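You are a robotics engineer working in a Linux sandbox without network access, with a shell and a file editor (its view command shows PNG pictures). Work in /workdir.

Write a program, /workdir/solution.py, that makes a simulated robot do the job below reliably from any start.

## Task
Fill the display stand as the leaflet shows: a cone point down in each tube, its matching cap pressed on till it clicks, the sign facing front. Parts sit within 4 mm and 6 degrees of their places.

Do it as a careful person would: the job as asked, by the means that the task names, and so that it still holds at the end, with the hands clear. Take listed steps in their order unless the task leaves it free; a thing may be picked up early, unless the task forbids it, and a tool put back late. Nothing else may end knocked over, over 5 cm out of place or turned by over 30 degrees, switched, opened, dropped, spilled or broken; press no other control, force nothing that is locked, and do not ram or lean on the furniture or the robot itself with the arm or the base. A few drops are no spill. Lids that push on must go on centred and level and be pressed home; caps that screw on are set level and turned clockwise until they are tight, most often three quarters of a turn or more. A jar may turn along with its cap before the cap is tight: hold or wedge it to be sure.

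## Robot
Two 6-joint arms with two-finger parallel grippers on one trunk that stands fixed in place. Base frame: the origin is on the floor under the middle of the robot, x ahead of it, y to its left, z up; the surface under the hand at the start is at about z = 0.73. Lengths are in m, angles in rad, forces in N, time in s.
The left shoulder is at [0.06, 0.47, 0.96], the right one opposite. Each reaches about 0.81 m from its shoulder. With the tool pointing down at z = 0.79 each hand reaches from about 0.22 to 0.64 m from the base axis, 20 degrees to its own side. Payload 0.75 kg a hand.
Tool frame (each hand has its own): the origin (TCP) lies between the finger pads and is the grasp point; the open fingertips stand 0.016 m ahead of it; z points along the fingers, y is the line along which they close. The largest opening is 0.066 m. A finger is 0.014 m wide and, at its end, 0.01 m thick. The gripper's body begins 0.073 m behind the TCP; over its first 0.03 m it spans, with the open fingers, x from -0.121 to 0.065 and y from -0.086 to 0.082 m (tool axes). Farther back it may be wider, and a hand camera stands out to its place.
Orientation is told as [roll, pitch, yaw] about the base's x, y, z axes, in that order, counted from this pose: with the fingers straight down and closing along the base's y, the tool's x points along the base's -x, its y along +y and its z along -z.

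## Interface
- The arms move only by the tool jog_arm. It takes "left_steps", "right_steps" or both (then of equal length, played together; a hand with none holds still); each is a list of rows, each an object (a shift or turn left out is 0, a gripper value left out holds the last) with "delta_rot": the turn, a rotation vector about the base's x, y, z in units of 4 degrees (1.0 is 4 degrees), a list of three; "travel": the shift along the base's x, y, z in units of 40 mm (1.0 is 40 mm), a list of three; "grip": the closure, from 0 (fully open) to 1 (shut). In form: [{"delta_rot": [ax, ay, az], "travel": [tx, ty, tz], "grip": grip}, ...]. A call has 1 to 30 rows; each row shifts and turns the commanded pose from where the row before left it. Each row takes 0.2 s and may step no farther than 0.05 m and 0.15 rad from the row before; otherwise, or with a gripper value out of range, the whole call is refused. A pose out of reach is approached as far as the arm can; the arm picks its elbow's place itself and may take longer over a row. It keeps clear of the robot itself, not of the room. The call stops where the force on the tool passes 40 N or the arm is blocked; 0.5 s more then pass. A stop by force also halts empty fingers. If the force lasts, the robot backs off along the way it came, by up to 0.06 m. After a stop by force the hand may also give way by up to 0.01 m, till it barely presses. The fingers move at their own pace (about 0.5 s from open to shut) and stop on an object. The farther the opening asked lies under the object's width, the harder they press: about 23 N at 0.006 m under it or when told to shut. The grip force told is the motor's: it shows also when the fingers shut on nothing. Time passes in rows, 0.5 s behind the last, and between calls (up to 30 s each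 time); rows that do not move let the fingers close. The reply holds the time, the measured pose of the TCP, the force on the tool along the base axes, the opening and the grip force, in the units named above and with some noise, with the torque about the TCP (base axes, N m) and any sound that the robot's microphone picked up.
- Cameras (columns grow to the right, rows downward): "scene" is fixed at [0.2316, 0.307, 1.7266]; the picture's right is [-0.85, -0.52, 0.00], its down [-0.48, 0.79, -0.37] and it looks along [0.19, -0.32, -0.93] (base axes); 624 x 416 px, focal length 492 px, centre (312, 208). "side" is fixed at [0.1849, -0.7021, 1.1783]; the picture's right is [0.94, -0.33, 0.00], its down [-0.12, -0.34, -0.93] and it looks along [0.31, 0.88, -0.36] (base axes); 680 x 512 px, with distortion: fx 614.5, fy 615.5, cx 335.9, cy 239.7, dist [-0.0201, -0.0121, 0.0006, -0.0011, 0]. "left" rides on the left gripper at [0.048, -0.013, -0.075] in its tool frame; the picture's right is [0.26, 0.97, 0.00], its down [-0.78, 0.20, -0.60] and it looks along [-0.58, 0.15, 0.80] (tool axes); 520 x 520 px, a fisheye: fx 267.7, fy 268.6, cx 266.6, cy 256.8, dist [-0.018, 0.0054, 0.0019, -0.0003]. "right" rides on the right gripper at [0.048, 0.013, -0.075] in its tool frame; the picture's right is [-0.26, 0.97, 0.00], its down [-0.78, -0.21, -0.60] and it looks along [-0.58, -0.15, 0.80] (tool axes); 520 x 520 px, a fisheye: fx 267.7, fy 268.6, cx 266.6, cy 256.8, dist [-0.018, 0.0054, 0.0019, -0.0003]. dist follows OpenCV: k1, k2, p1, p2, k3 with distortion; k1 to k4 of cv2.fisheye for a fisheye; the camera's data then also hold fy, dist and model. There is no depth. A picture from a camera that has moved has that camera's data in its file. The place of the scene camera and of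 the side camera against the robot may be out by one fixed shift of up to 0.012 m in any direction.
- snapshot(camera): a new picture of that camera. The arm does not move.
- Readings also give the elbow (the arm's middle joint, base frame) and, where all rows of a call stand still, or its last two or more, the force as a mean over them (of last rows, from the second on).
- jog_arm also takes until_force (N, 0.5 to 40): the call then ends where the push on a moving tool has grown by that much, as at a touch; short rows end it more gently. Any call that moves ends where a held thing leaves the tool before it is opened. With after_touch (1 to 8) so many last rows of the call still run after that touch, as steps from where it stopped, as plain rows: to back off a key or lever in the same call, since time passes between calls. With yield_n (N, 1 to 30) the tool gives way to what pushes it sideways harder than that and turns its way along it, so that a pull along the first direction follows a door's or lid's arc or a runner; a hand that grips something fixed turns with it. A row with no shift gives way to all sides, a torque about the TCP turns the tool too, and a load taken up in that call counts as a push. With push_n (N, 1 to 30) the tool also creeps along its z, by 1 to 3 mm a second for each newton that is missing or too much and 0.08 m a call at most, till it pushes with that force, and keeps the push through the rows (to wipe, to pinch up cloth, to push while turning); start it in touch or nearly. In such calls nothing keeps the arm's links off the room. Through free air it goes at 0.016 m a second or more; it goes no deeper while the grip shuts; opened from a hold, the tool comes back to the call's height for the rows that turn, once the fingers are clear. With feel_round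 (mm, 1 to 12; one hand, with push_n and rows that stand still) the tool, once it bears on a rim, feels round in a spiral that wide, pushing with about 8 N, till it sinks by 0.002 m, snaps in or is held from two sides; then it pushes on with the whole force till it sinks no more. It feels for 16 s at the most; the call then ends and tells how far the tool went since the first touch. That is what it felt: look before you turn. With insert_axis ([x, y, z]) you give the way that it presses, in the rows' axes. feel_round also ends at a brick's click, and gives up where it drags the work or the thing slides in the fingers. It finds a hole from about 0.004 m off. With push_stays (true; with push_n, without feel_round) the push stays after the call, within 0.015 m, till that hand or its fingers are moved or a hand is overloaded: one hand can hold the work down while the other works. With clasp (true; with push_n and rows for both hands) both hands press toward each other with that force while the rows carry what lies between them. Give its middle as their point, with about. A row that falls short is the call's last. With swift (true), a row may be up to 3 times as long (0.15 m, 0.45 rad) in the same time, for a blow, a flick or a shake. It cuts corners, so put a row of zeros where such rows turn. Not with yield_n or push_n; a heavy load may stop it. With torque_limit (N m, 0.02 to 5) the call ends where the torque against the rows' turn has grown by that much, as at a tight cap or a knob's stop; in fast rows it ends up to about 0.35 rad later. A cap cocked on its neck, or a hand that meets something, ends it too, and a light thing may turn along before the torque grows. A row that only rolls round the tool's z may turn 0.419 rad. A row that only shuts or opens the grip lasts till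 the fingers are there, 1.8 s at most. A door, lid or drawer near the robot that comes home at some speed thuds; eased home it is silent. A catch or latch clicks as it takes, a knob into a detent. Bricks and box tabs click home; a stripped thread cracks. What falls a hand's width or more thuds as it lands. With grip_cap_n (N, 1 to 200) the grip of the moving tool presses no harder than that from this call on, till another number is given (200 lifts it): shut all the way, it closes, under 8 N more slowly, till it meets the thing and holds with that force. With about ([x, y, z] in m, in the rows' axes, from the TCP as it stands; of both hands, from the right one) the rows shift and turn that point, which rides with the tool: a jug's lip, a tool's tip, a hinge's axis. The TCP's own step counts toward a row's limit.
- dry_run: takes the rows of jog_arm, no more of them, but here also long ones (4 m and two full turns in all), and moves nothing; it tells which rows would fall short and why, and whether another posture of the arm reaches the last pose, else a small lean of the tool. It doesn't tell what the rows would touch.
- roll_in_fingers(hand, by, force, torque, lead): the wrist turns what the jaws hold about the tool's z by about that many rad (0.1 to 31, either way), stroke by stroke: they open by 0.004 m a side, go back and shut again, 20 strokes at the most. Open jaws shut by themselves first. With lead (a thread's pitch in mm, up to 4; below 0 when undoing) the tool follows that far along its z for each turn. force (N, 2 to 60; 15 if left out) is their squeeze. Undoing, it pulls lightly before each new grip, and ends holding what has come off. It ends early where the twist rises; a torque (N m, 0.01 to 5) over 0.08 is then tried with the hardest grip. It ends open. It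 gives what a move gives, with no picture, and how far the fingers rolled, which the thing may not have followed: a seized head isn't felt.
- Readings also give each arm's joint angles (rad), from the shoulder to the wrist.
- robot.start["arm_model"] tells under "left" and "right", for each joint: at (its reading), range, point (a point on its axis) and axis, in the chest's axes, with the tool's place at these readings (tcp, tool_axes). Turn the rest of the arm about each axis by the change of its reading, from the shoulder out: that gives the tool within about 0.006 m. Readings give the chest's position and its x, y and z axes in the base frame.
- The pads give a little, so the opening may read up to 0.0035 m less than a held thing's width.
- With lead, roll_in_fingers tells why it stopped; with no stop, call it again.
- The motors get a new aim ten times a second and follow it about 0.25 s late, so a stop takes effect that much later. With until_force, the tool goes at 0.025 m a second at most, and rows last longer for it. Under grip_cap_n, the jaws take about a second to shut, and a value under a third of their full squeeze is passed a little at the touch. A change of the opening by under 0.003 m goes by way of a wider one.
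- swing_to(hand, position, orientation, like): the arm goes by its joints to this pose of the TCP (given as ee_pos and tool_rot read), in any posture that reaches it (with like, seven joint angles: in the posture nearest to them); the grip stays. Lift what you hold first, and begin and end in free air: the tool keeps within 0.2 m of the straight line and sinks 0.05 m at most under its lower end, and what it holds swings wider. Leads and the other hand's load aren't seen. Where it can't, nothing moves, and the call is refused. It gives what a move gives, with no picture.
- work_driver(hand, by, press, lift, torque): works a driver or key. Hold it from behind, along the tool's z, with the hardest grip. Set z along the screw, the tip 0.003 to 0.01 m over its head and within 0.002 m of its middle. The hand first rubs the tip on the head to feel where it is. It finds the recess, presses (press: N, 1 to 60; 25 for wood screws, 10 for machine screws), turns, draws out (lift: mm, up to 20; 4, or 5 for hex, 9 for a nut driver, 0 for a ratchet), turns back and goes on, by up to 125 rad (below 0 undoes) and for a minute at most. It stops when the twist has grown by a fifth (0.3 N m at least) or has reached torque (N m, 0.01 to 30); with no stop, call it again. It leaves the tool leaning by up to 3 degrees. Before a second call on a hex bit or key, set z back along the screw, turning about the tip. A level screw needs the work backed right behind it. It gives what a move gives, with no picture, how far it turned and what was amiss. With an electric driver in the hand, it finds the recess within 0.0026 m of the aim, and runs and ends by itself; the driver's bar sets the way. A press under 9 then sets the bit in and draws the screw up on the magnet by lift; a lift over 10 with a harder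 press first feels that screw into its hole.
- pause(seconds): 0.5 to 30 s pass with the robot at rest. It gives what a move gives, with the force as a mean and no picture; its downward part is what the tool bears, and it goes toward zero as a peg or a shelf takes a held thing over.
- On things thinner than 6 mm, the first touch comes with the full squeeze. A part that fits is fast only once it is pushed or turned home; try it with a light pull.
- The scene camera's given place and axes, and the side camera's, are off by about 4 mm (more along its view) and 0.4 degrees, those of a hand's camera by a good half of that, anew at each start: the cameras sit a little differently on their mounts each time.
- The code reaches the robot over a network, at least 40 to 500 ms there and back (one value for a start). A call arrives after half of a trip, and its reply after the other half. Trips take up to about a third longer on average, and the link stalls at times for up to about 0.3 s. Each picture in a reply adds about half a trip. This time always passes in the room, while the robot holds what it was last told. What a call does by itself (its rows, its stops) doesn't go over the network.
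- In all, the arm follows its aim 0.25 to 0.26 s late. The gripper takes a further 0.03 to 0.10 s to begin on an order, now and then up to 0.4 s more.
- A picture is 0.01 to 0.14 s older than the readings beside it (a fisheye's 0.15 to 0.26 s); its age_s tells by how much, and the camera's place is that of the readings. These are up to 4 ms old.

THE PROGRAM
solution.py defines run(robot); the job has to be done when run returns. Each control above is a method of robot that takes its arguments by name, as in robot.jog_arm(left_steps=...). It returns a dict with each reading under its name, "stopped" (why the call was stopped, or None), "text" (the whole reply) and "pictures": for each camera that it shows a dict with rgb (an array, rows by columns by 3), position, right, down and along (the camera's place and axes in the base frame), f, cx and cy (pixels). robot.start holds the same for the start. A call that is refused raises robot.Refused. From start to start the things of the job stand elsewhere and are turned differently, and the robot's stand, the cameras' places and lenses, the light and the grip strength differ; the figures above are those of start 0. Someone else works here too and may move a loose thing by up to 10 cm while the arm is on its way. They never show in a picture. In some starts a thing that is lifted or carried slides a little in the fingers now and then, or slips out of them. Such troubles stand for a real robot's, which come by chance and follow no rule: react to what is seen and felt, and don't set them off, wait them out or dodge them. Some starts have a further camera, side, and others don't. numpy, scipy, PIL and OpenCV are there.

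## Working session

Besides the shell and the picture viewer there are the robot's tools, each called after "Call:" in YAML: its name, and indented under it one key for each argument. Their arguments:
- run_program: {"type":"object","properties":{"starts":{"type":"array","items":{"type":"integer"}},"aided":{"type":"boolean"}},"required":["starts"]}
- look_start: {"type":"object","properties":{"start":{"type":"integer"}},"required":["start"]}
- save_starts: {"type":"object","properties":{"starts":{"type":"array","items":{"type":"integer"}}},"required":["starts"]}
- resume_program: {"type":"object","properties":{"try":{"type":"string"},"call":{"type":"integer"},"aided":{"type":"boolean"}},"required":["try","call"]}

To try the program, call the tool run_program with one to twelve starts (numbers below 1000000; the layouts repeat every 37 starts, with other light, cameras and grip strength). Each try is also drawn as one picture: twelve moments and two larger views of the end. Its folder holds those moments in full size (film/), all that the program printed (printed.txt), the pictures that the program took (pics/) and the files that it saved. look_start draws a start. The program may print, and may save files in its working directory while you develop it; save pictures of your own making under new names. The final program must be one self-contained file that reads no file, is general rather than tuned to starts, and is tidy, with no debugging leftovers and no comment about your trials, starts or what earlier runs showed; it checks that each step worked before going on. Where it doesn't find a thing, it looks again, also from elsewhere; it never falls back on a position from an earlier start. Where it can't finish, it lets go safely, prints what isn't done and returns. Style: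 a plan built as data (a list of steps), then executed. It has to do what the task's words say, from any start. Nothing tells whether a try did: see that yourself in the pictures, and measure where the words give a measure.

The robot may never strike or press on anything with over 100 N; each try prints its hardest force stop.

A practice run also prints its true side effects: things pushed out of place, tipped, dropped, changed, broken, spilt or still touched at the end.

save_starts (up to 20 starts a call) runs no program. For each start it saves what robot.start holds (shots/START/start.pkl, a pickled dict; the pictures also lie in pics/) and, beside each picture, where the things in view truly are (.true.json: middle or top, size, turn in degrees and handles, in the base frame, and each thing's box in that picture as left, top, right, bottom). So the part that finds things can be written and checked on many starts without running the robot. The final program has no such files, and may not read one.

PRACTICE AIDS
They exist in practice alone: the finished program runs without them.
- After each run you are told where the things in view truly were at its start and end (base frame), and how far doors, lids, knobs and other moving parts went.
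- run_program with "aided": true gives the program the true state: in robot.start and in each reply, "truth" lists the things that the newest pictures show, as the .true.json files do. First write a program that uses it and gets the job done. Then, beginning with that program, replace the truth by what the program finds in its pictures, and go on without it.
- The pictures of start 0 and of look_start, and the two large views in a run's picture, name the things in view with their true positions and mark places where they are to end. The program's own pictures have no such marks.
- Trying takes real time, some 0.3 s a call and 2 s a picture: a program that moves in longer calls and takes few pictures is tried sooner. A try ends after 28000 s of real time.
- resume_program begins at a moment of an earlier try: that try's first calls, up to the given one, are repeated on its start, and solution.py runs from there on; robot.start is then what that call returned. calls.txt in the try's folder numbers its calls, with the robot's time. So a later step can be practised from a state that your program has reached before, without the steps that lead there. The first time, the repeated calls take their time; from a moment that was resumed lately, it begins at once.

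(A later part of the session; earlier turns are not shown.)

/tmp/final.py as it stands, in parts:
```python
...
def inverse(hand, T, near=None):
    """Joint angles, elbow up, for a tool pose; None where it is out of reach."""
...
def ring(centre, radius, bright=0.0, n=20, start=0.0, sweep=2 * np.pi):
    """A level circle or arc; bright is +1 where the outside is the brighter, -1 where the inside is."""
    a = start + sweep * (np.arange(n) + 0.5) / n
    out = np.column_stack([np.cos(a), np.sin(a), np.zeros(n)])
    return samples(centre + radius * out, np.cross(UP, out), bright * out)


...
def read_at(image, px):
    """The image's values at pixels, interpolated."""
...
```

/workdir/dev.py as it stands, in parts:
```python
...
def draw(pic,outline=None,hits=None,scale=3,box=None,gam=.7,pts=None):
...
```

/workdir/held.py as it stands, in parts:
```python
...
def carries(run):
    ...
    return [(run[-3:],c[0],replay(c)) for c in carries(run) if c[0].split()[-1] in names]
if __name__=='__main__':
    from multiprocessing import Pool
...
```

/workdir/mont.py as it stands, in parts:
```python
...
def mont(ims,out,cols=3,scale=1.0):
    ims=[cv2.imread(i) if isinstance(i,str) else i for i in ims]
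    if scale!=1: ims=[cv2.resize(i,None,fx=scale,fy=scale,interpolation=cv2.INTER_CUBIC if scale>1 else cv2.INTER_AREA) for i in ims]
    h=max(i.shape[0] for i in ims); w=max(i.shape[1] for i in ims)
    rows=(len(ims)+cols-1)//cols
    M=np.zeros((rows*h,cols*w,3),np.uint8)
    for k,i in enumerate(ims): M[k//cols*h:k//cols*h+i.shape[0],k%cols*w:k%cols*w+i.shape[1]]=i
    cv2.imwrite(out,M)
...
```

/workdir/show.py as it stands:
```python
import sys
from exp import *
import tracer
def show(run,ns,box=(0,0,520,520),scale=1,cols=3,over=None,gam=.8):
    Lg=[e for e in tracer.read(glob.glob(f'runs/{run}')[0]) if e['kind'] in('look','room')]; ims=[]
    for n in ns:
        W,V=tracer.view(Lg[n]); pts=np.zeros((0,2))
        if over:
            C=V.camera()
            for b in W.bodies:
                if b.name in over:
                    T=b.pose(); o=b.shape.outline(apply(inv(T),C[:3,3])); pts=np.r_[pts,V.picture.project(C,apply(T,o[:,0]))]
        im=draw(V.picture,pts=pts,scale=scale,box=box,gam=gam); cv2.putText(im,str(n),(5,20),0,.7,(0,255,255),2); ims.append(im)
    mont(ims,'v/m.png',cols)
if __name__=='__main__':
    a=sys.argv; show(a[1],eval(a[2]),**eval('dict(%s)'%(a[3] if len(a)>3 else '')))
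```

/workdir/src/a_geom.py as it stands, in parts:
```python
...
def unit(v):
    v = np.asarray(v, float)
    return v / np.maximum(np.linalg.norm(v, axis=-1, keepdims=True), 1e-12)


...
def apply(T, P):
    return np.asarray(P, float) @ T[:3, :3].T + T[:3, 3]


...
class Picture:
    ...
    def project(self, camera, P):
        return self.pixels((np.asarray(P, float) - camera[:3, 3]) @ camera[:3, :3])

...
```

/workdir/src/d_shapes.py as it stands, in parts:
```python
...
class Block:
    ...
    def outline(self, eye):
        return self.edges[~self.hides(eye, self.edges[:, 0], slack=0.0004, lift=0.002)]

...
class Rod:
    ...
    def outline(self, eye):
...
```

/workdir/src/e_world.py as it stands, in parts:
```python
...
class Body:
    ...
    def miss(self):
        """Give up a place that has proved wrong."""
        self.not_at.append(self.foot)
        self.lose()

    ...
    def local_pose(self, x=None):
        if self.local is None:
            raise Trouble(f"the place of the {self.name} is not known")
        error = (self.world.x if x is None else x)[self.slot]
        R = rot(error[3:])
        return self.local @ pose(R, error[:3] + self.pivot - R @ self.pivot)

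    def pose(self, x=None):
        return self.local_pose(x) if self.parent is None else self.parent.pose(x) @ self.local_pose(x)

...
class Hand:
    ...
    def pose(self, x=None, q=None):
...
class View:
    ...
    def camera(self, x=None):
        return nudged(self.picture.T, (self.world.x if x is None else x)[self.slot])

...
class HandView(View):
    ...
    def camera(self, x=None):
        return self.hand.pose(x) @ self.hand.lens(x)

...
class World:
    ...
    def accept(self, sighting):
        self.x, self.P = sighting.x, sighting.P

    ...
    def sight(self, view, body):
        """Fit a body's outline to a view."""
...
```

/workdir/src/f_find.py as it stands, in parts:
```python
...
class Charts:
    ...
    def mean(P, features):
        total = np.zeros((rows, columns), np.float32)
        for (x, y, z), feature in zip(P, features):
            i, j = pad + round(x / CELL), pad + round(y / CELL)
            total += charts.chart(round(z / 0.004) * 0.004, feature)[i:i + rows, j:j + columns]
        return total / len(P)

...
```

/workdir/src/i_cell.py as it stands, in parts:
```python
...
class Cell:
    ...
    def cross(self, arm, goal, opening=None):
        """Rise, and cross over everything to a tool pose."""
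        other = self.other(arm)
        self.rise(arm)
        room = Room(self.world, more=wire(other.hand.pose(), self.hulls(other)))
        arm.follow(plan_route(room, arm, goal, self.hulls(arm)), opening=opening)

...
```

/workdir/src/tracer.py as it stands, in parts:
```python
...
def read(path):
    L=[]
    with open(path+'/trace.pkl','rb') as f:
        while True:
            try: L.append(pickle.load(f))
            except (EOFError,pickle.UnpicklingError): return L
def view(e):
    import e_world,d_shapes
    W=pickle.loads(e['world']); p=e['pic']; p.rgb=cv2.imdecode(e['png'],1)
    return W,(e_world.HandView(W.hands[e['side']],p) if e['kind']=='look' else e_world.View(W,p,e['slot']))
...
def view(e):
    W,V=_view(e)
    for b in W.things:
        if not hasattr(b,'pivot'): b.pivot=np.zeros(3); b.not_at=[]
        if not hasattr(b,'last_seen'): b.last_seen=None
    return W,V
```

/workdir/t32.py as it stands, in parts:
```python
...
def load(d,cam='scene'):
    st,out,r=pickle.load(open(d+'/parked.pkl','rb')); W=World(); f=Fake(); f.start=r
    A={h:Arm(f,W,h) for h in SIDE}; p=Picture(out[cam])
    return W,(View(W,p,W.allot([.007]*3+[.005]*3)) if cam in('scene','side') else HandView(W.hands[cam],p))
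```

View /workdir/v/m1.png

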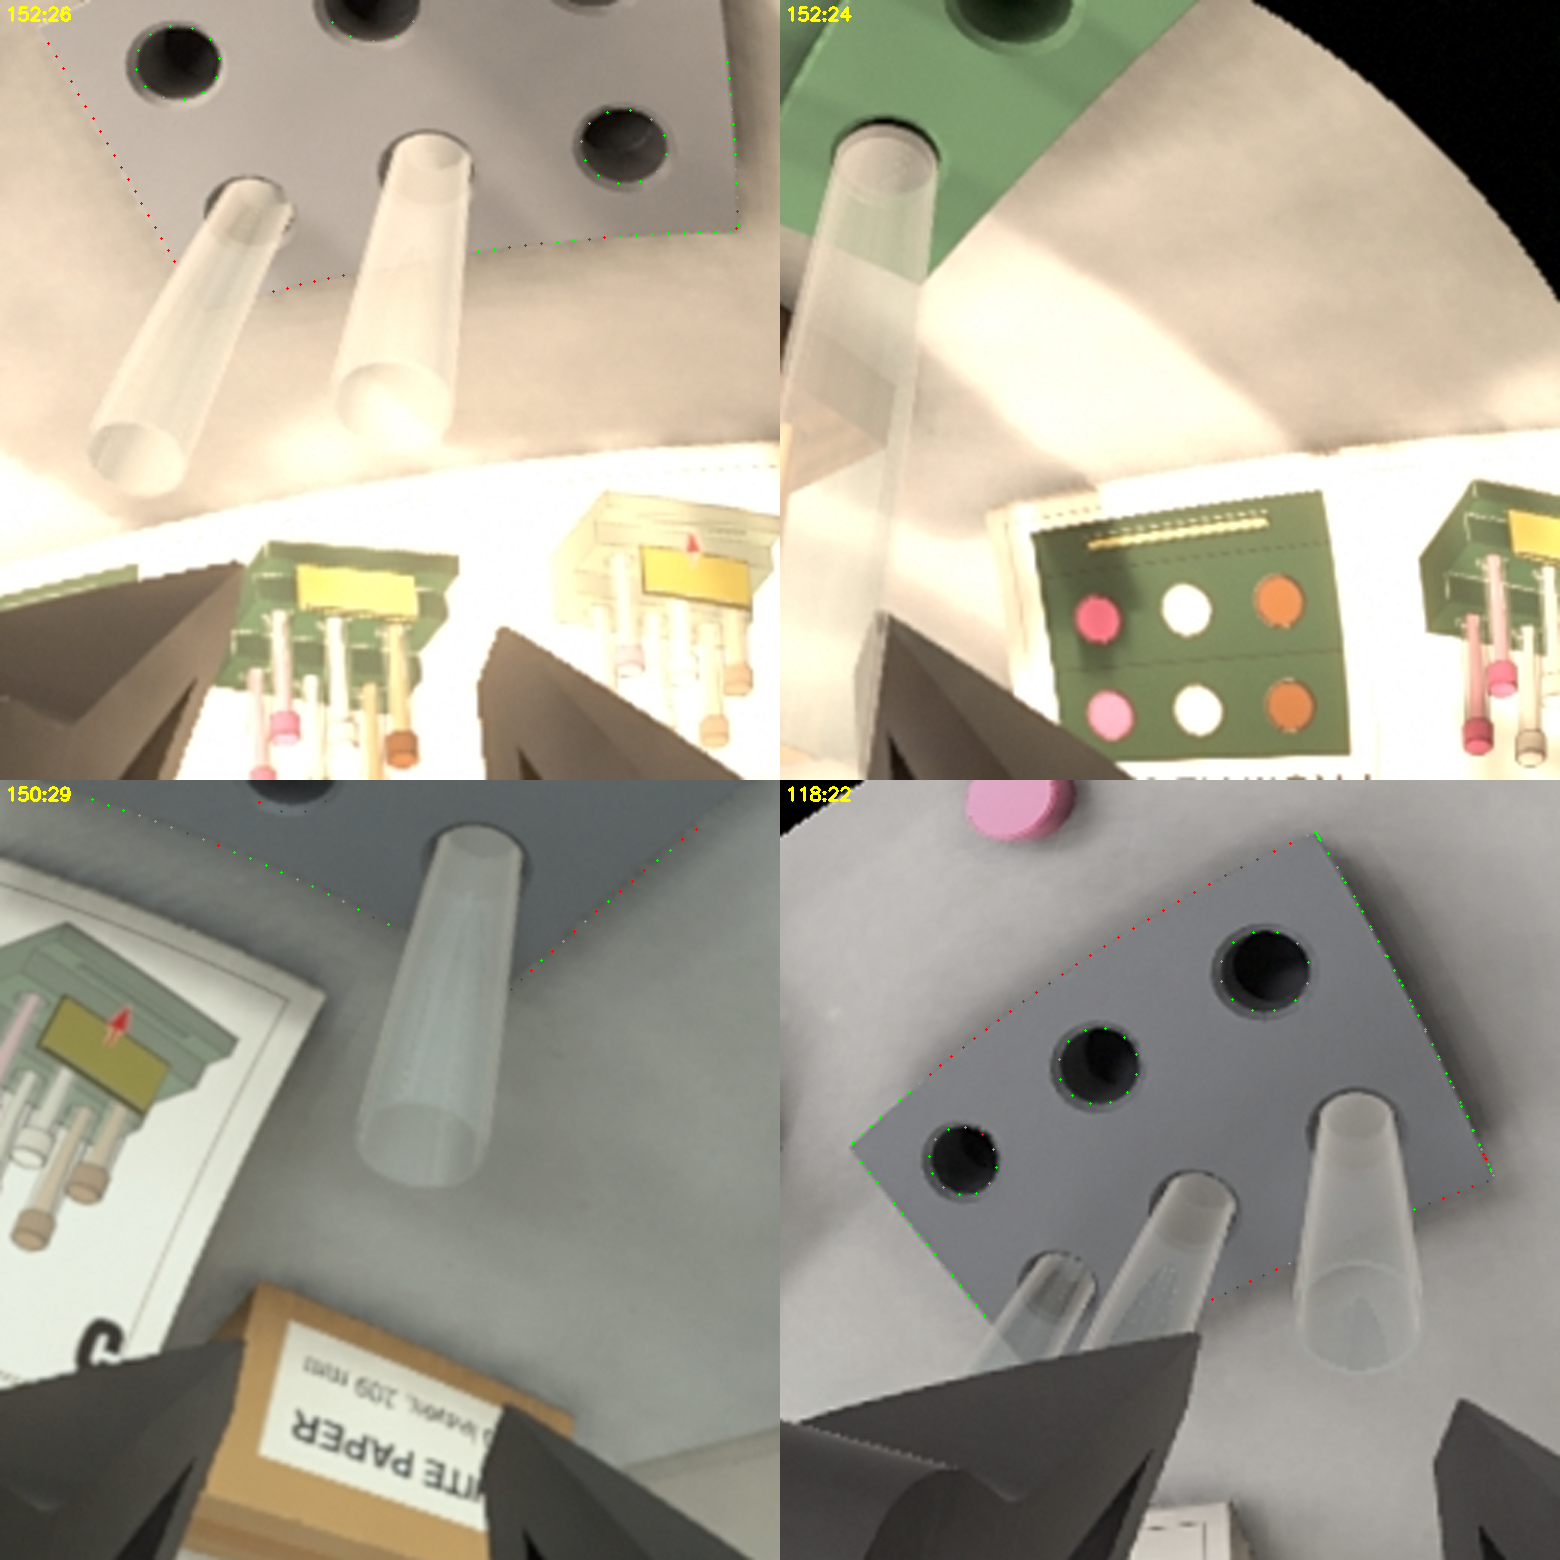

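View /workdir/v/m.png

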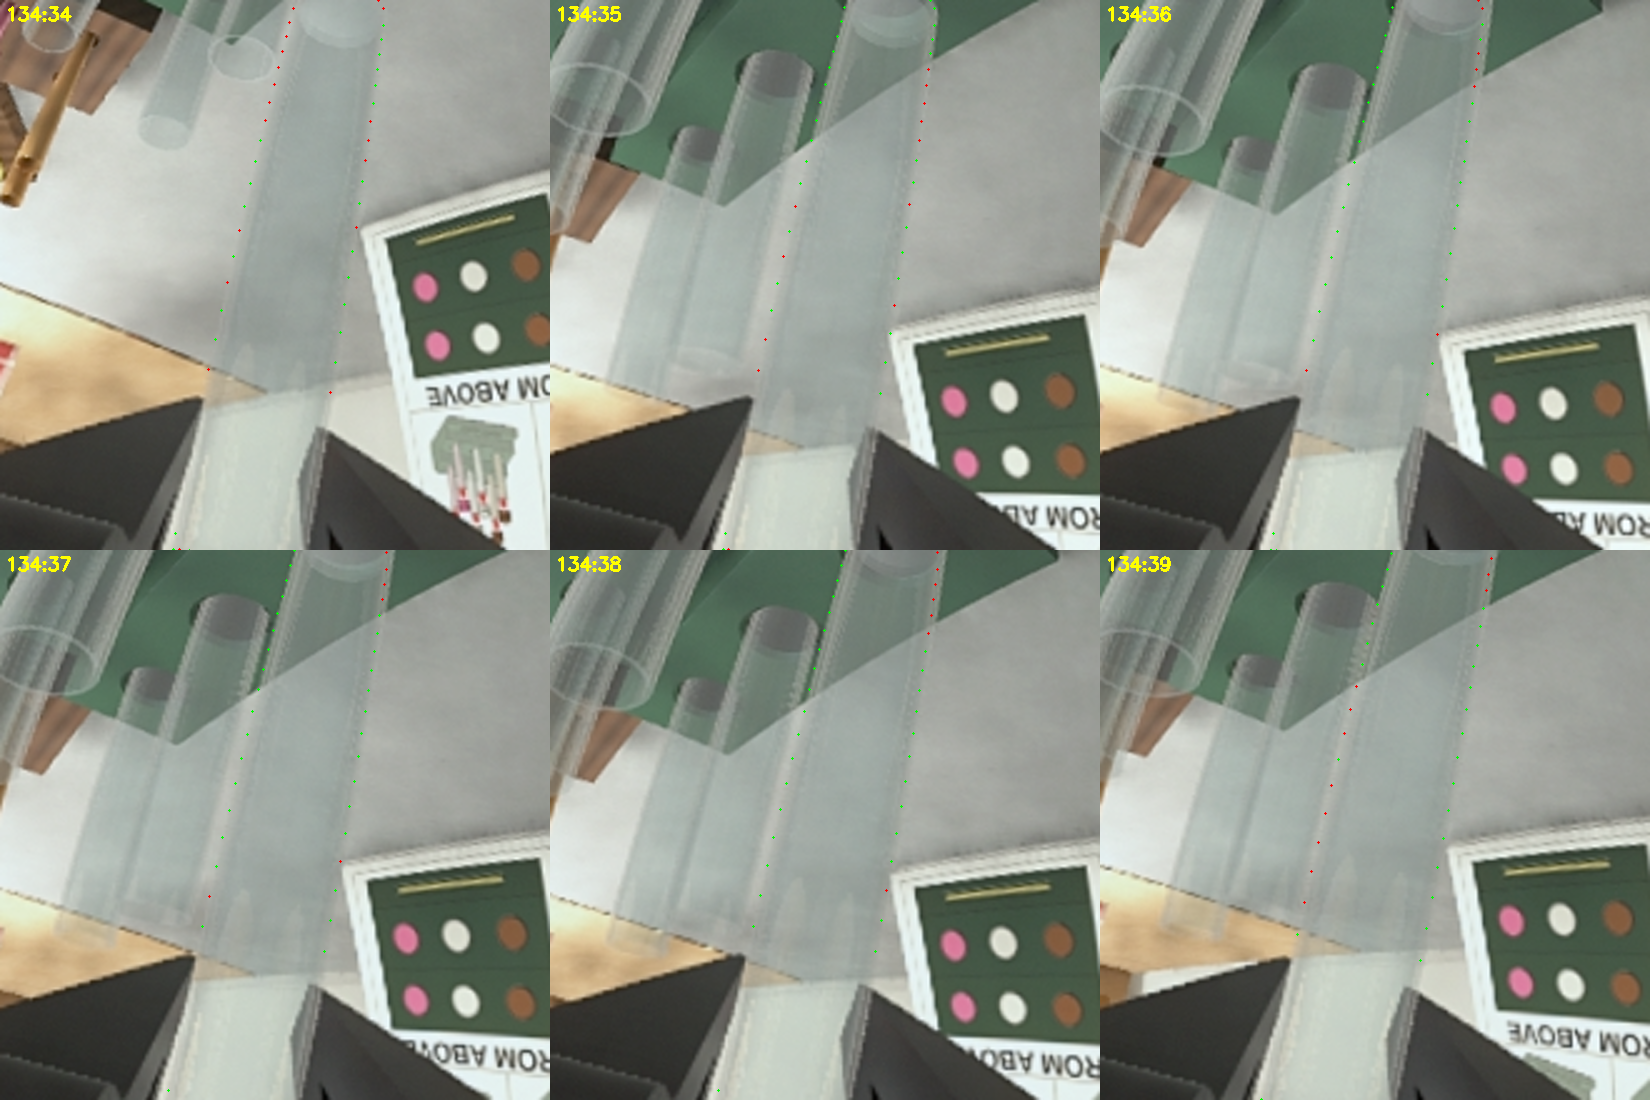

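```bash
cd /workdir; python show.py '021*134' "[34,35,36,37,38,39]" "over=['stand','tube'],box=(200,0,380,130),scale=3,cols=3"; cp v/m.png v/m1.png;  python show.py '021*134' "[34,35,36,37,38,39]" "box=(200,0,380,130),scale=3,cols=3"; python - <<'E'
import cv2,numpy as np
cv2.imwrite('v/m.png',np.vstack([cv2.imread('v/m1.png'),cv2.imread('v/m.png')]))
E
```

```text
(no output)
```

View /workdir/v/m.png

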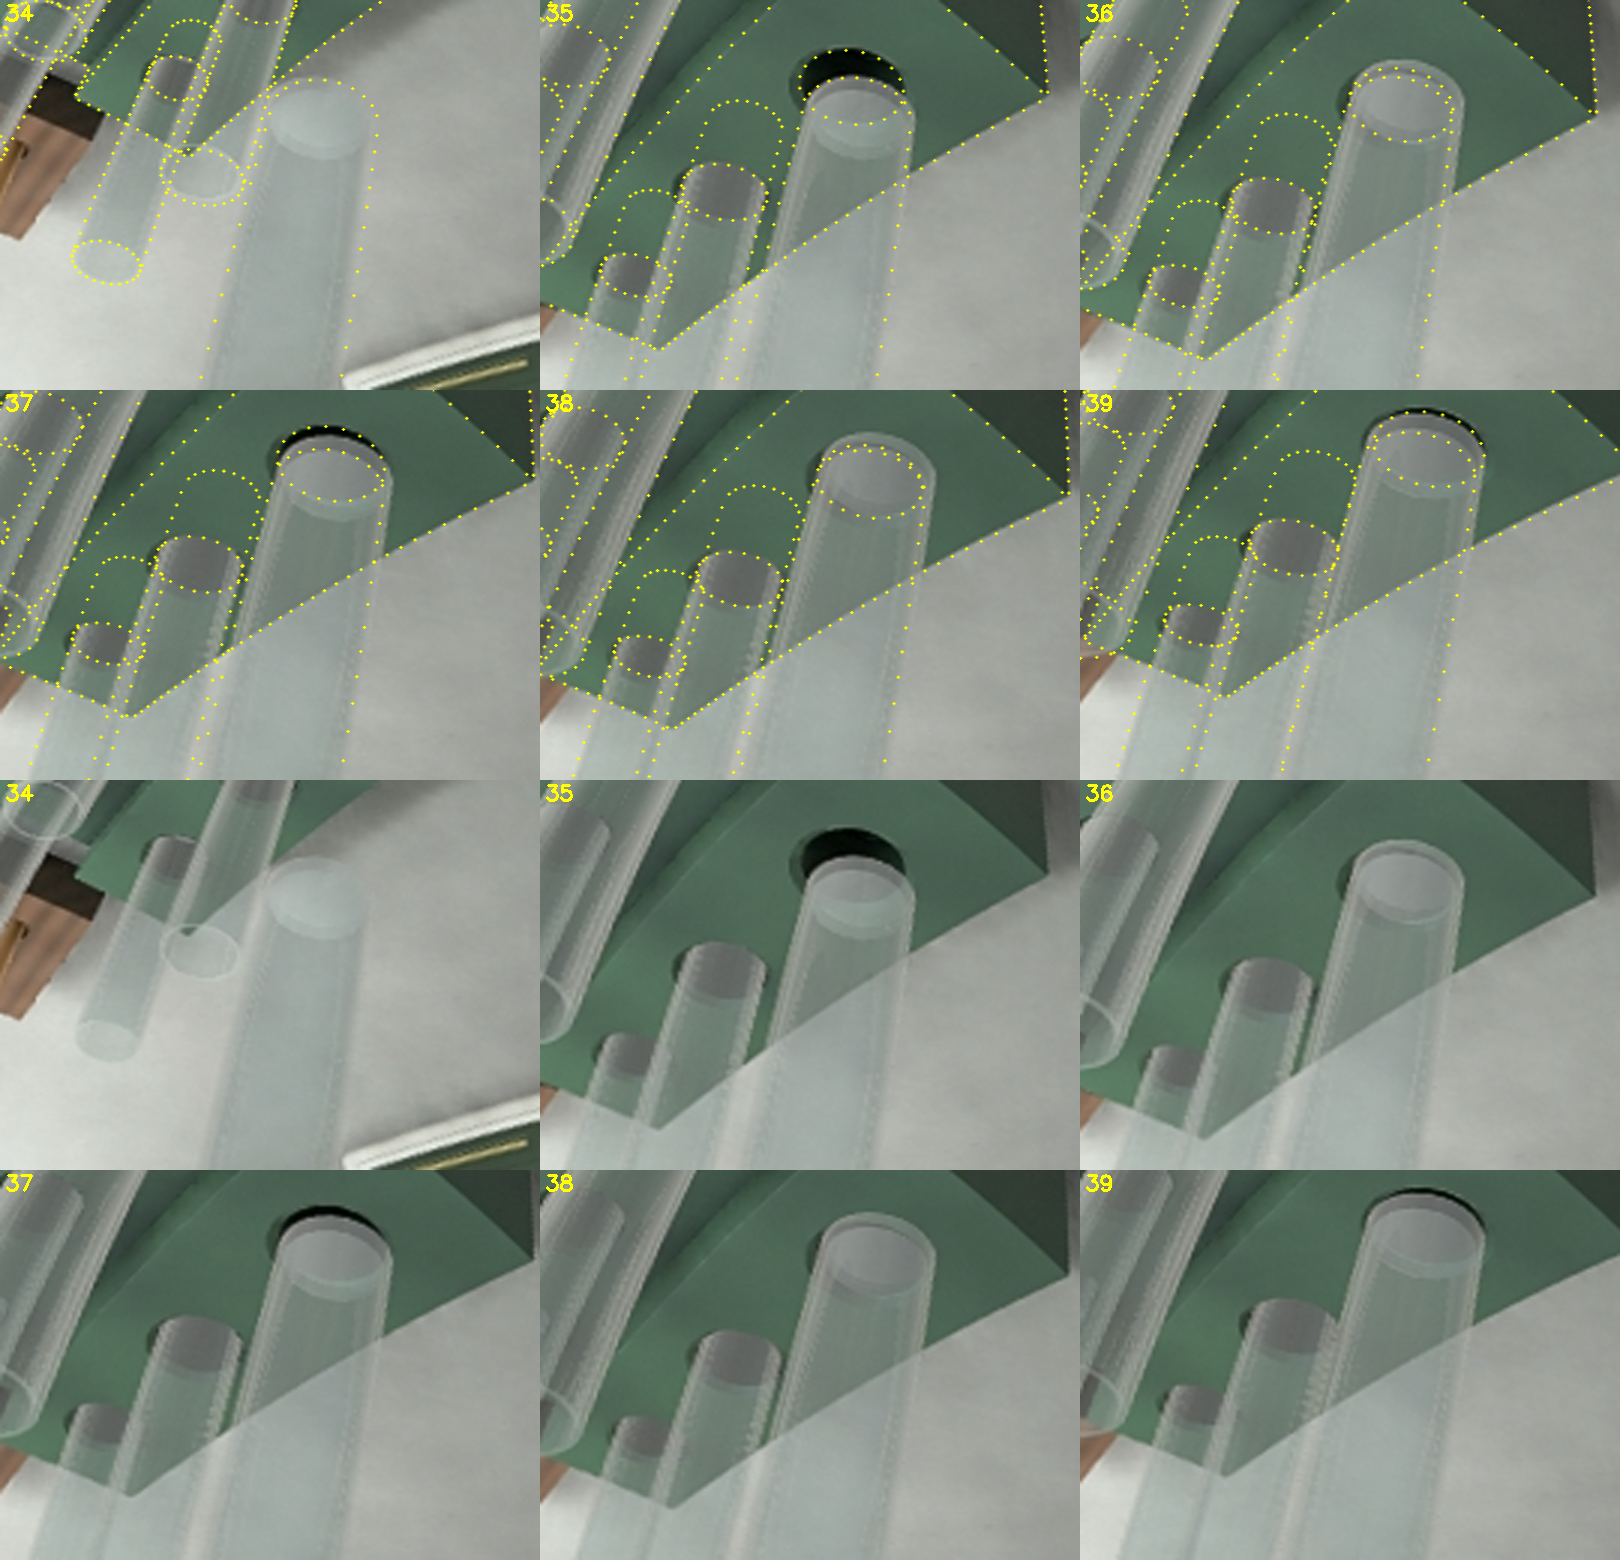

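```bash
cd /workdir; cat src/c_edges.py
```

```text
from b_kin import *  # DEV

# ------------------------------------------------- fitting outlines to pictures
#
# An outline is an array of samples, each three vectors in a body's own axes: a point on an edge,
# the edge's direction and the way to its brighter side (zero where either side may be brighter).


def samples(points, along, bright=0.0):
    points = np.asarray(points, float)
    return np.stack([points, np.broadcast_to(along, points.shape), np.broadcast_to(bright, points.shape)], 1)


def line(a, b, bright=0.0, step=0.004):
    a, b = np.asarray(a, float), np.asarray(b, float)
    n = max(2, int(np.linalg.norm(b - a) / step))
    return samples(a + np.outer((np.arange(n) + 0.5) / n, b - a), unit(b - a), bright)


def ring(centre, radius, bright=0.0, n=20, start=0.0, sweep=2 * np.pi):
    """A level circle or arc; bright is +1 where the outside is the brighter, -1 where the inside is."""
    a = start + sweep * (np.arange(n) + 0.5) / n
    out = np.column_stack([np.cos(a), np.sin(a), np.zeros(n)])
    return samples(centre + radius * out, np.cross(UP, out), bright * out)


def flanks(eye, foot, top, r_foot, r_top, bright=0.0, step=0.004):
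    """The two contour lines of a round rod, as seen from the eye."""
    foot, top = np.asarray(foot, float), np.asarray(top, float)
    axis = unit(top - foot)
    across = (eye - foot) - axis * ((eye - foot) @ axis)
    radius_at_eye = r_foot + (r_top - r_foot) * ((eye - foot) @ axis) / np.linalg.norm(top - foot)
    cosine = radius_at_eye / max(np.linalg.norm(across), 1e-9)
    if abs(cosine) > 0.9:
        return np.zeros((0, 3, 3))
    outs = [cosine * unit(across) + s * np.sqrt(1 - cosine ** 2) * np.cross(axis, unit(across)) for s in (1, -1)]
    return np.concatenate([line(foot + r_foot * o, top + r_top * o, bright * o, step) for o in outs])


def box_edges(low, high, step=0.004, floor=True):
    """The top, upright and (with floor) bottom edges of a box."""
    corners = [(low[0], low[1]), (high[0], low[1]), (high[0], high[1]), (low[0], high[1])]
    parts = []
    for a, b in zip(corners, corners[1:] + corners[:1]):
        parts += [line((*a, high[2]), (*b, high[2]), step=step), line((*a, low[2]), (*a, high[2]), step=step)]
        if floor:
            parts.append(line((*a, low[2]), (*b, low[2]), step=2 * step))
    return np.concatenate(parts)


def moved(T, outline):
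    out = outline @ T[:3, :3].T
    out[:, 0] += T[:3, 3]
    return out


def behind_box(eye, P, low, high, slack=0.0004):
    """Which points the box hides from the eye."""
    d = P - eye
    d = np.where(np.abs(d) < 1e-9, 1e-9, d)
    a, b = (np.asarray(low) + slack - eye) / d, (np.asarray(high) - slack - eye) / d
    enter, leave = np.minimum(a, b).max(-1), np.maximum(a, b).min(-1)
    return (enter < leave) & (enter < 1) & (leave > 0)


def behind_rod(eye, P, foot, top, radius):
    """Which points a round rod with flat ends hides from the eye."""
    length = np.linalg.norm(top - foot)
    axis = (top - foot) / length
    d, e = P - eye, eye - foot
    dz, ez = d @ axis, e @ axis
    dz = np.where(np.abs(dz) < 1e-9, 1e-9, dz)
    dr, er = d - dz[..., None] * axis, e - ez * axis
    a = np.maximum(np.sum(dr * dr, -1), 1e-12)
    middle = -(dr @ er) / a
    square = middle ** 2 - (er @ er - radius ** 2) / a
    half = np.sqrt(np.maximum(square, 0))
    enter = np.maximum(middle - half, np.minimum(-ez / dz, (length - ez) / dz))
    leave = np.minimum(middle + half, np.maximum(-ez / dz, (length - ez) / dz))
    return (square > 0) & (enter < leave) & (enter < 1) & (leave > 0)


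def read_at(image, px):
    """The image's values at pixels, interpolated."""
    flat = np.asarray(px, np.float32).reshape(-1, 2)
    rows = -(-len(flat) // 1024)
    grid = np.zeros((max(rows, 1) * 1024, 2), np.float32)
    grid[:len(flat)] = flat
    values = cv2.remap(image, grid.reshape(-1, 1024, 2), None, cv2.INTER_LINEAR, borderMode=cv2.BORDER_REPLICATE)
    return values.reshape((-1,) + image.shape[2:])[:len(flat)].reshape(np.shape(px)[:-1] + image.shape[2:])


def in_frame(picture, px, margin=4):
    inside = np.all((px > margin) & (px < np.array([picture.width, picture.height]) - 1 - margin), -1)
    if picture.fisheye:
        inside &= np.linalg.norm(px - picture.centre, axis=-1) < 272 - margin
    return inside


def edge_profiles(picture, outline, reach, faint=0.04):
    """For an outline in the camera's axes: pixels, normals, offsets and how edge-like the picture is at each."""
    px = picture.pixels(outline[:, 0])
    along = unit(picture.pixels(outline[:, 0] + 1e-4 * outline[:, 1]) - px)
    normal = along[:, ::-1] * [1, -1]
    polarity = np.sign(np.sum((picture.pixels(outline[:, 0] + 1e-4 * outline[:, 2]) - px) * normal, 1))
    offsets = np.arange(-reach - 2, reach + 2.01, 0.5)
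    grid = (px[:, None, None] + offsets[None, :, None, None] * normal[:, None, None]
            + np.array([-1.3, 0, 1.3])[None, None, :, None] * along[:, None, None])
    values = read_at(picture.rgb.astype(np.float32), grid).mean(2)
    slope = 2 * ndimage.gaussian_filter1d(values, 1.3, axis=1, order=1, mode="nearest")
    steep = np.linalg.norm(slope, axis=2) / np.sqrt(3)
    steep *= (polarity[:, None] == 0) | (slope.sum(2) * polarity[:, None] > 0)
    level = ndimage.uniform_filter1d(values.mean(2), 9, axis=1) + 25
    contrast = steep / level / faint
    return px, normal, offsets, steep, contrast ** 2 / (1 + contrast ** 2)


def edge_candidates(offsets, steep, strength):
    """The subpixel offset of each profile's peaks, and their strengths (zero off the peaks)."""
    before, at, after = steep[:, :-2], steep[:, 1:-1], steep[:, 2:]
    peak = (at > before) & (at >= after)
    fine = np.clip(0.25 * (before - after) / np.minimum(before - 2 * at + after, -1e-9), -0.3, 0.3)
    weight = strength[:, 1:-1] * peak
    best = np.argsort(-weight, axis=1)[:, :5]
    return np.take_along_axis(offsets[1:-1] + fine, best, 1), np.take_along_axis(weight, best, 1)


@dataclass
class Fit:
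    x: np.ndarray
    cov: np.ndarray
    hits: np.ndarray
    outline: np.ndarray

    @property  # DEV
    def share(self):  # DEV
        return float(self.hits.mean()) if len(self.hits) else 0.0  # DEV


def fit_outline(picture, select, x, prior_cov, reaches=(6, 2.5), faint=0.04, sample_noise=1.0):
    """Adjust x, whose prior is zero with this covariance, till an outline lies on the picture's edges.

    select(x) settles which samples are in view and returns a function from x to them, in the camera's axes.
    """
    prior = np.linalg.inv(prior_cov)
    x, info, hits = np.array(x, float), prior, np.zeros(0)
    for reach in reaches:
        place = select(x)
        outline = place(x)
        if len(outline) < 4:
            return Fit(0 * x, prior_cov, np.zeros(0, bool), outline)
        px, normal, *profiles = edge_profiles(picture, outline, reach, faint)
        found, strength = edge_candidates(*profiles)
        J = np.column_stack([np.sum((picture.pixels(place(x + 1e-5 * e)[:, 0]) - px) * normal, 1) / 1e-5
                             for e in np.eye(len(x))])
        step = np.zeros(len(x))
        for spread in np.geomspace(0.6 * reach, max(0.6, 0.15 * reach), 7):
            weight = strength * np.exp(-0.5 * ((found - (J @ step)[:, None]) / spread) ** 2)
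            total = weight.sum(1)
            aim = (weight * found).sum(1) / np.maximum(total, 1e-9)
            trust = total / (total + 0.25) / max(sample_noise, spread) ** 2
            info = prior + (J.T * trust) @ J
            step = np.linalg.solve(info, (J.T * trust) @ aim - prior @ x)
        hits = ((np.abs(found - (J @ step)[:, None]) < 1.0) * strength).max(1) > 0.3
        x = x + step
    return Fit(x, np.linalg.inv(info), hits, place(x))
```

```bash
cd /workdir; cat > t61.py <<'E'
from held import *
import builtins
builtins.trace=lambda *a,**k:None
# straightened strips of held tubes: offset across the flank vs length
def strip(V,W,b,T=None):
    T=b.pose() if T is None else T; C=V.camera(); eye=apply(inv(T),C[:3,3])
    d=unit(eye*[1,1,0]); s=np.cross(UP,d)
    z=np.arange(-0.015,0.1,0.0004); u=np.arange(-.016,.016,.0002)
    P=z[:,None,None]*UP+u[None,:,None]*s
    im=read_at(V.picture.rgb,V.picture.project(C,apply(T,P)))[...,::-1].copy()
    im[::6,[80-48,80+48]]=(0,0,255); return im
if __name__=='__main__':
    ims=[]
    for run,ns in eval(sys.argv[1]):
        run=glob.glob('runs/'+run)[0]
        for c in carries(run):
            if c[0]!='tube': continue
            T0=None
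            for t,e in c[2]:
                W,V=tracer.view(e); b=W.things[c[1]]
                if T0 is None: T0=b.local_pose()
                if e['n'] in ns:
                    im=strip(V,W,b,b.parent.pose()@T0); cv2.putText(im,str(e['n']),(2,280),0,.5,(0,255,255),1); ims.append(cv2.resize(im,None,fx=1.2,fy=1.2))
    mont(ims,'v/m.png',8)
E
python t61.py "[('021*134',[10,11,14,15,18,19,22,23,30,31,34,35,36,37,38,39]),('021*152',[9,10,13,14,17,18,23,24])]"
```

```text
(no output)
```

View /workdir/v/m.png

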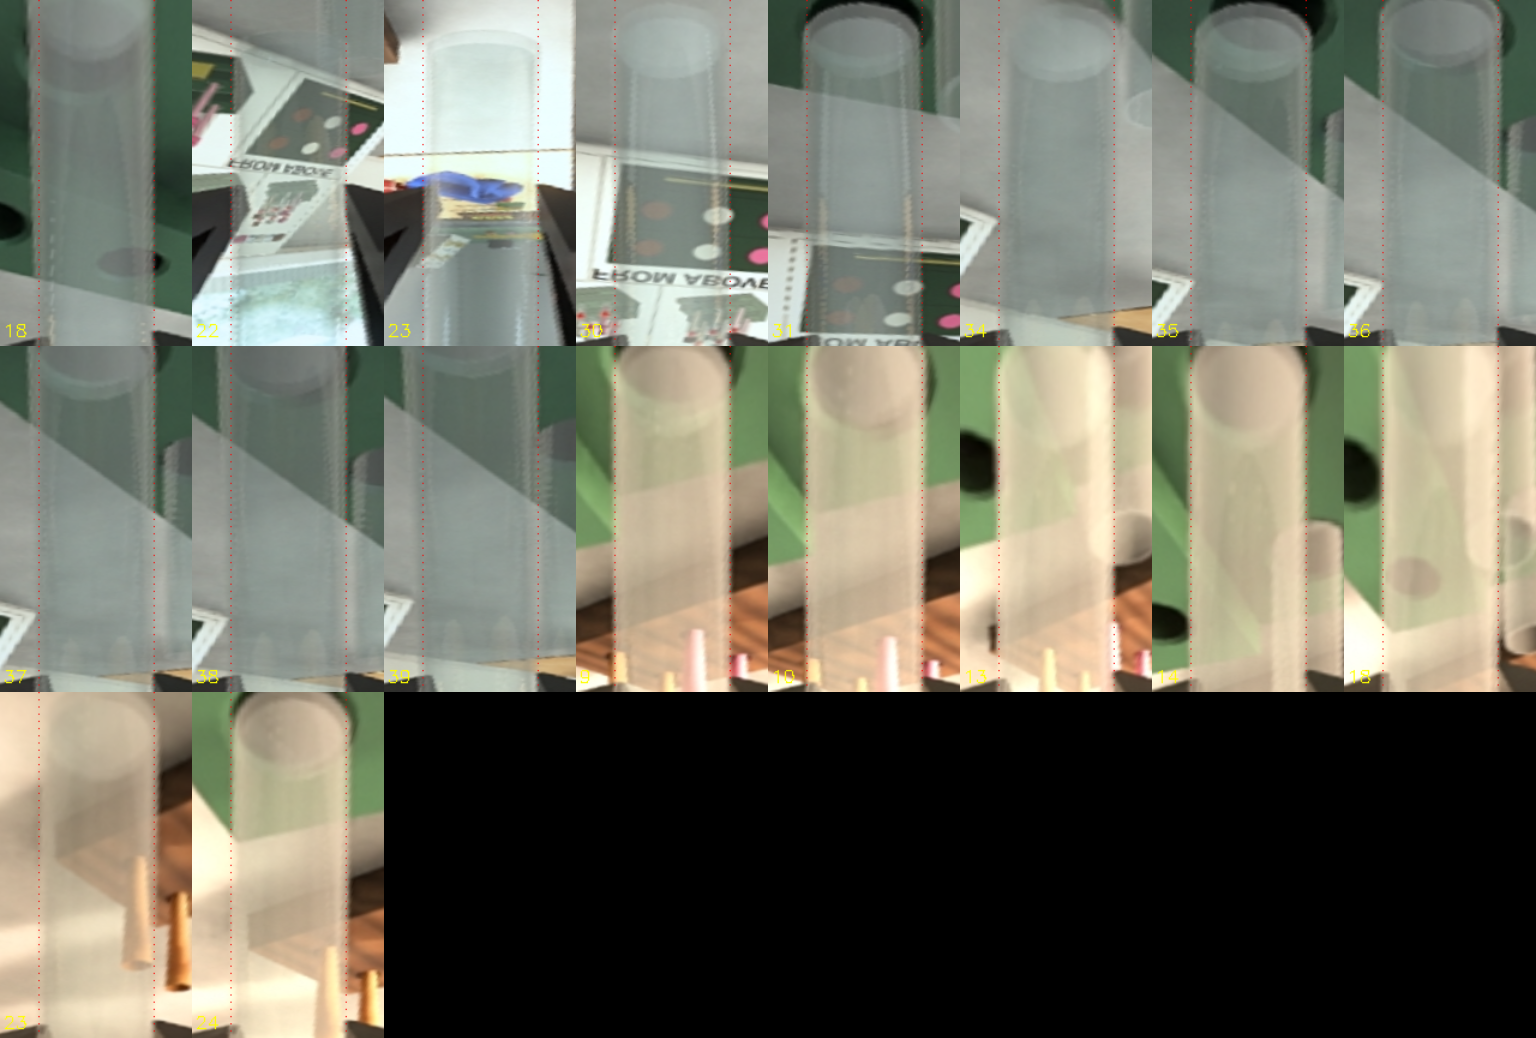

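```bash
cd /workdir; cat > t62.py <<'E'
from exp import *
import tracer,pickle
def job(run):
    out=[]; last={}; rows=0
    for e in tracer.read(run):
        if e['kind']=='jog': rows=len(e['rows']); 
        if e['kind']!='move': continue
        s=e['side']; q=e['q']; aims=inverse(s,e['command'],q)
        if aims is None: last.pop(s,None); continue
        a=Arm.__new__(Arm); a.side=s; a.trim=e['trim']
        r=aims-q-a.lag(q,e['way']); p=last.get(s)
        cur=dict(run=run[-3:],side=s,t=e['t'],q=q,way=e['way'],r=r,raw=aims-q,touch=e['touching'],miss=e['miss'],rows=rows,trim=e['trim'])
        if p is not None:
            a.trim=e['trim']; cur['prev']={k:v for k,v in p.items() if k!='prev'}; cur['left']=p['raw']-a.lag(p['q'],p['way']); out.append(cur)
        last[s]=cur
    return out
if __name__=='__main__':
    from multiprocessing import Pool
    R=sum(Pool(2).map(job,sorted(glob.glob('runs/021*'))),[]); pickle.dump(R,open('/tmp/t62.pkl','wb'))
E
python t62.py; cat > t63.py <<'E'
import pickle,numpy as np
R=[r for r in pickle.load(open('/tmp/t62.pkl','rb')) if not r['touch'] and not r['prev']['touch'] and r['t']>80]
dq=np.array([r['q']-r['prev']['q'] for r in R]); way=np.array([r['way'] for r in R]); pw=np.array([r['prev']['way'] for r in R]); res=np.array([r['r'] for r in R]); left=np.array([r['left'] for r in R]); miss=np.array([r['miss'] for r in R])
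size=np.abs(dq).max(1); print(len(R))
for lo,hi in ((0,.03),(.03,.1),(.1,.3),(.3,9)):
    m=(size>lo)&(size<=hi); print('size',lo,hi,m.sum(),'miss sd mm',(miss[m].std(0)*1000).round(1))
    for j in range(6):
        same=m&(way[:,j]*pw[:,j]>.98); rev=m&(way[:,j]*pw[:,j]<-.98); ins=m&(np.abs(way[:,j])<.99)
        f=lambda k:'n %4d sd %.1f corr %.2f'%(k.sum(),1000*res[k,j].std(),np.corrcoef(res[k,j],left[k,j])[0,1]) if k.sum()>5 else 'n %4d'%k.sum()+' '*17
        print('   J%d same %s | rev %s | inside %s'%(j+1,f(same),f(rev),f(ins)))
E
python t63.py
```

```text
1475
size 0 0.03 234 miss sd mm [0.7 0.7 1.  2.4 2.6 2.7]
   J1 same n   30 sd 1.6 corr 0.27 | rev n   15 sd 2.5 corr -0.34 | inside n  142 sd 1.2 corr 0.15
   J2 same n  148 sd 2.1 corr -0.06 | rev n   38 sd 2.5 corr 0.08 | inside n   42 sd 1.2 corr -0.15
   J3 same n  142 sd 4.2 corr 0.12 | rev n   51 sd 4.3 corr 0.14 | inside n   17 sd 2.7 corr -0.12
   J4 same n   90 sd 3.6 corr -0.14 | rev n   47 sd 4.5 corr 0.01 | inside n   69 sd 2.0 corr 0.11
   J5 same n  153 sd 3.7 corr 0.14 | rev n   62 sd 4.2 corr 0.09 | inside n   15 sd 3.4 corr -0.07
   J6 same n  110 sd 4.7 corr -0.11 | rev n   44 sd 4.8 corr 0.01 | inside n   52 sd 2.9 corr 0.06
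size 0.03 0.1 301 miss sd mm [0.8 0.9 1.2 3.6 3.4 3.4]
   J1 same n   58 sd 1.8 corr -0.23 | rev n   49 sd 1.9 corr -0.40 | inside n  191 sd 1.5 corr 0.09
   J2 same n  230 sd 2.9 corr -0.03 | rev n   65 sd 2.8 corr -0.25 | inside n    5                 
   J3 same n  128 sd 4.7 corr 0.11 | rev n  119 sd 6.3 corr -0.06 | inside n   41 sd 2.9 corr -0.03
   J4 same n  129 sd 4.5 corr 0.06 | rev n   88 sd 4.8 corr -0.28 | inside n   62 sd 4.0 corr -0.07
   J5 same n  206 sd 5.2 corr 0.04 | rev n   85 sd 5.8 corr 0.05 | inside n    2                 
   J6 same n  174 sd 5.6 corr 0.01 | rev n   62 sd 6.3 corr -0.29 | inside n   60 sd 4.8 corr -0.05
size 0.1 0.3 180 miss sd mm [0.9 0.8 0.9 3.2 3.5 3.8]
   J1 same n   47 sd 1.6 corr -0.02 | rev n   17 sd 1.1 corr 0.21 | inside n  104 sd 1.7 corr 0.10
   J2 same n  108 sd 2.9 corr -0.27 | rev n   65 sd 2.6 corr 0.09 | inside n    0                 
   J3 same n   83 sd 4.6 corr 0.04 | rev n   84 sd 5.4 corr -0.32 | inside n    7 sd 3.7 corr -0.13
   J4 same n  103 sd 4.6 corr 0.16 | rev n   37 sd 5.1 corr 0.32 | inside n   32 sd 3.1 corr -0.00
   J5 same n  104 sd 4.8 corr -0.12 | rev n   62 sd 4.8 corr -0.07 | inside n    3                 
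   J6 same n  121 sd 5.8 corr 0.14 | rev n   37 sd 6.0 corr -0.04 | inside n   15 sd 5.5 corr -0.22
size 0.3 9 760 miss sd mm [1.1 1.  1.8 3.9 4.6 4.3]
   J1 same n   33 sd 4.0 corr 0.15 | rev n   99 sd 6.1 corr -0.68 | inside n  243 sd 2.0 corr 0.05
   J2 same n  246 sd 4.5 corr 0.36 | rev n  444 sd 3.5 corr -0.26 | inside n   26 sd 3.4 corr -0.28
   J3 same n  292 sd 7.5 corr 0.46 | rev n  432 sd 5.6 corr -0.20 | inside n   12 sd 7.6 corr -0.47
   J4 same n  296 sd 10.1 corr 0.06 | rev n  167 sd 5.1 corr -0.18 | inside n  173 sd 3.3 corr 0.11
   J5 same n  290 sd 5.4 corr -0.19 | rev n  429 sd 6.2 corr 0.13 | inside n   25 sd 4.8 corr 0.30
   J6 same n  320 sd 10.9 corr 0.54 | rev n  236 sd 7.2 corr -0.47 | inside n   91 sd 5.5 corr -0.12
```

```bash
cd /workdir; ls shots | head -3; python -c "
import json,glob
f=sorted(glob.glob('shots/0/pics/*left*.true.json')+glob.glob('shots/0/*/*left*.true.json'))[0]; d=json.load(open(f)); d=d['things'] if isinstance(d,dict) else d; print(d[:3])"; cat > t64.py <<'E'
from held import *
import builtins
run=glob.glob('runs/021*134')[0]
c=[c for c in carries(run) if c[2][0][1]['n']==34][0]
ims=[]
L=c[2]
for k,(t,e) in enumerate(L[:-1]):
    if e['n'] not in eval(sys.argv[1]): continue
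    W,V=tracer.view(e); W2,_=tracer.view(L[k+1][1]); b=W.things[c[1]]; b2=W2.things[c[1]]
    builtins.trace=lambda *a,**k:None
    s=W.sight(V,W.things[0]); W.accept(s); C=V.camera()
    T=b.parent.pose()@b2.local_pose()
    o=TUBE.outline(apply(inv(T),C[:3,3]))[:,0]; hole=apply(W.things[0].pose(),ring(STAND.seats[3]+.0278*UP,.0117,n=24)[:,0])
    print(e['n'],'foot-hole',((T[:3,3]-hole.mean(0))*1000).round(1),'axis',T[:3,2].round(3),'eye',unit(C[:3,3]-T[:3,3]).round(2))
    px=V.picture.project(C,apply(T,o)); c0=V.picture.project(C,T[None,:3,3])[0]; x0,y0=int(c0[0]-40),max(int(c0[1]-35),0); sc=6
    im=draw(V.picture,pts=np.zeros((0,2)),scale=sc,box=(x0,y0,x0+80,y0+80),gam=.8)
    for p in px: cv2.circle(im,tuple(int(v) for v in (p-[x0,y0]+.5)*sc),2,(0,0,255),-1)
    for p in V.picture.project(C,hole): cv2.circle(im,tuple(int(v) for v in (p-[x0,y0]+.5)*sc),2,(0,255,255),-1)
    cv2.putText(im,str(e['n']),(5,20),0,.6,(0,255,255),2); ims.append(im)
mont(ims,'v/m.png',3)
E
python t64.py "[35,36,37,38,39,40,41,43,44]"
```

```text
0
1
10
[{'name': 'display stand', 'centre': [0.431, 0.054, 0.758], 'size': [0.15, 0.12, 0.056], 'yaw': -172.0, 'tilt': 0, 'foot_top_z': [0.73, 0.786], 'box': [145, 112, 251, 229]}, {'name': 'clear tube', 'centre': [0.58, 0.376, 0.795], 'size': [0.019, 0.019, 0.117], 'yaw': -113.0, 'tilt': 0, 'foot_top_z': [0.736, 0.853], 'box': [344, 294, 365, 342]}, {'name': 'brown cone', 'centre': [0.45, -0.069, 0.792], 'size': [0.013, 0.013, 0.109], 'yaw': -61.0, 'tilt': 0, 'foot_top_z': [0.738, 0.847], 'box': [89, 165, 127, 191]}]
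35 foot-hole [-1.7  6.2 15.3] axis [-0.006 -0.001  1.   ] eye [-0.37  0.51  0.78]
36 foot-hole [-7.  11.9 12.9] axis [ 0.023 -0.042  0.999] eye [-0.36  0.49  0.79]
37 foot-hole [-3.   5.5 13.7] axis [-0.004  0.014  1.   ] eye [-0.38  0.53  0.75]
38 foot-hole [-8.1 13.3 13.7] axis [ 0.029 -0.045  0.999] eye [-0.37  0.51  0.78]
39 foot-hole [-8.  10.5 15.6] axis [ 0.03  -0.052  0.998] eye [-0.38  0.53  0.76]
40 foot-hole [-6.1 10.6 12.7] axis [ 0.028 -0.04   0.999] eye [-0.4   0.55  0.73]
41 foot-hole [-3.6  4.5 13.7] axis [ 0.001 -0.001  1.   ] eye [-0.42  0.58  0.7 ]
43 foot-hole [-1.3  7.4 14.3] axis [-0.006  0.009  1.   ] eye [-0.3   0.66  0.69]
44 foot-hole [-5.4 14.4 11. ] axis [ 0.023 -0.042  0.999] eye [-0.28  0.63  0.72]
```

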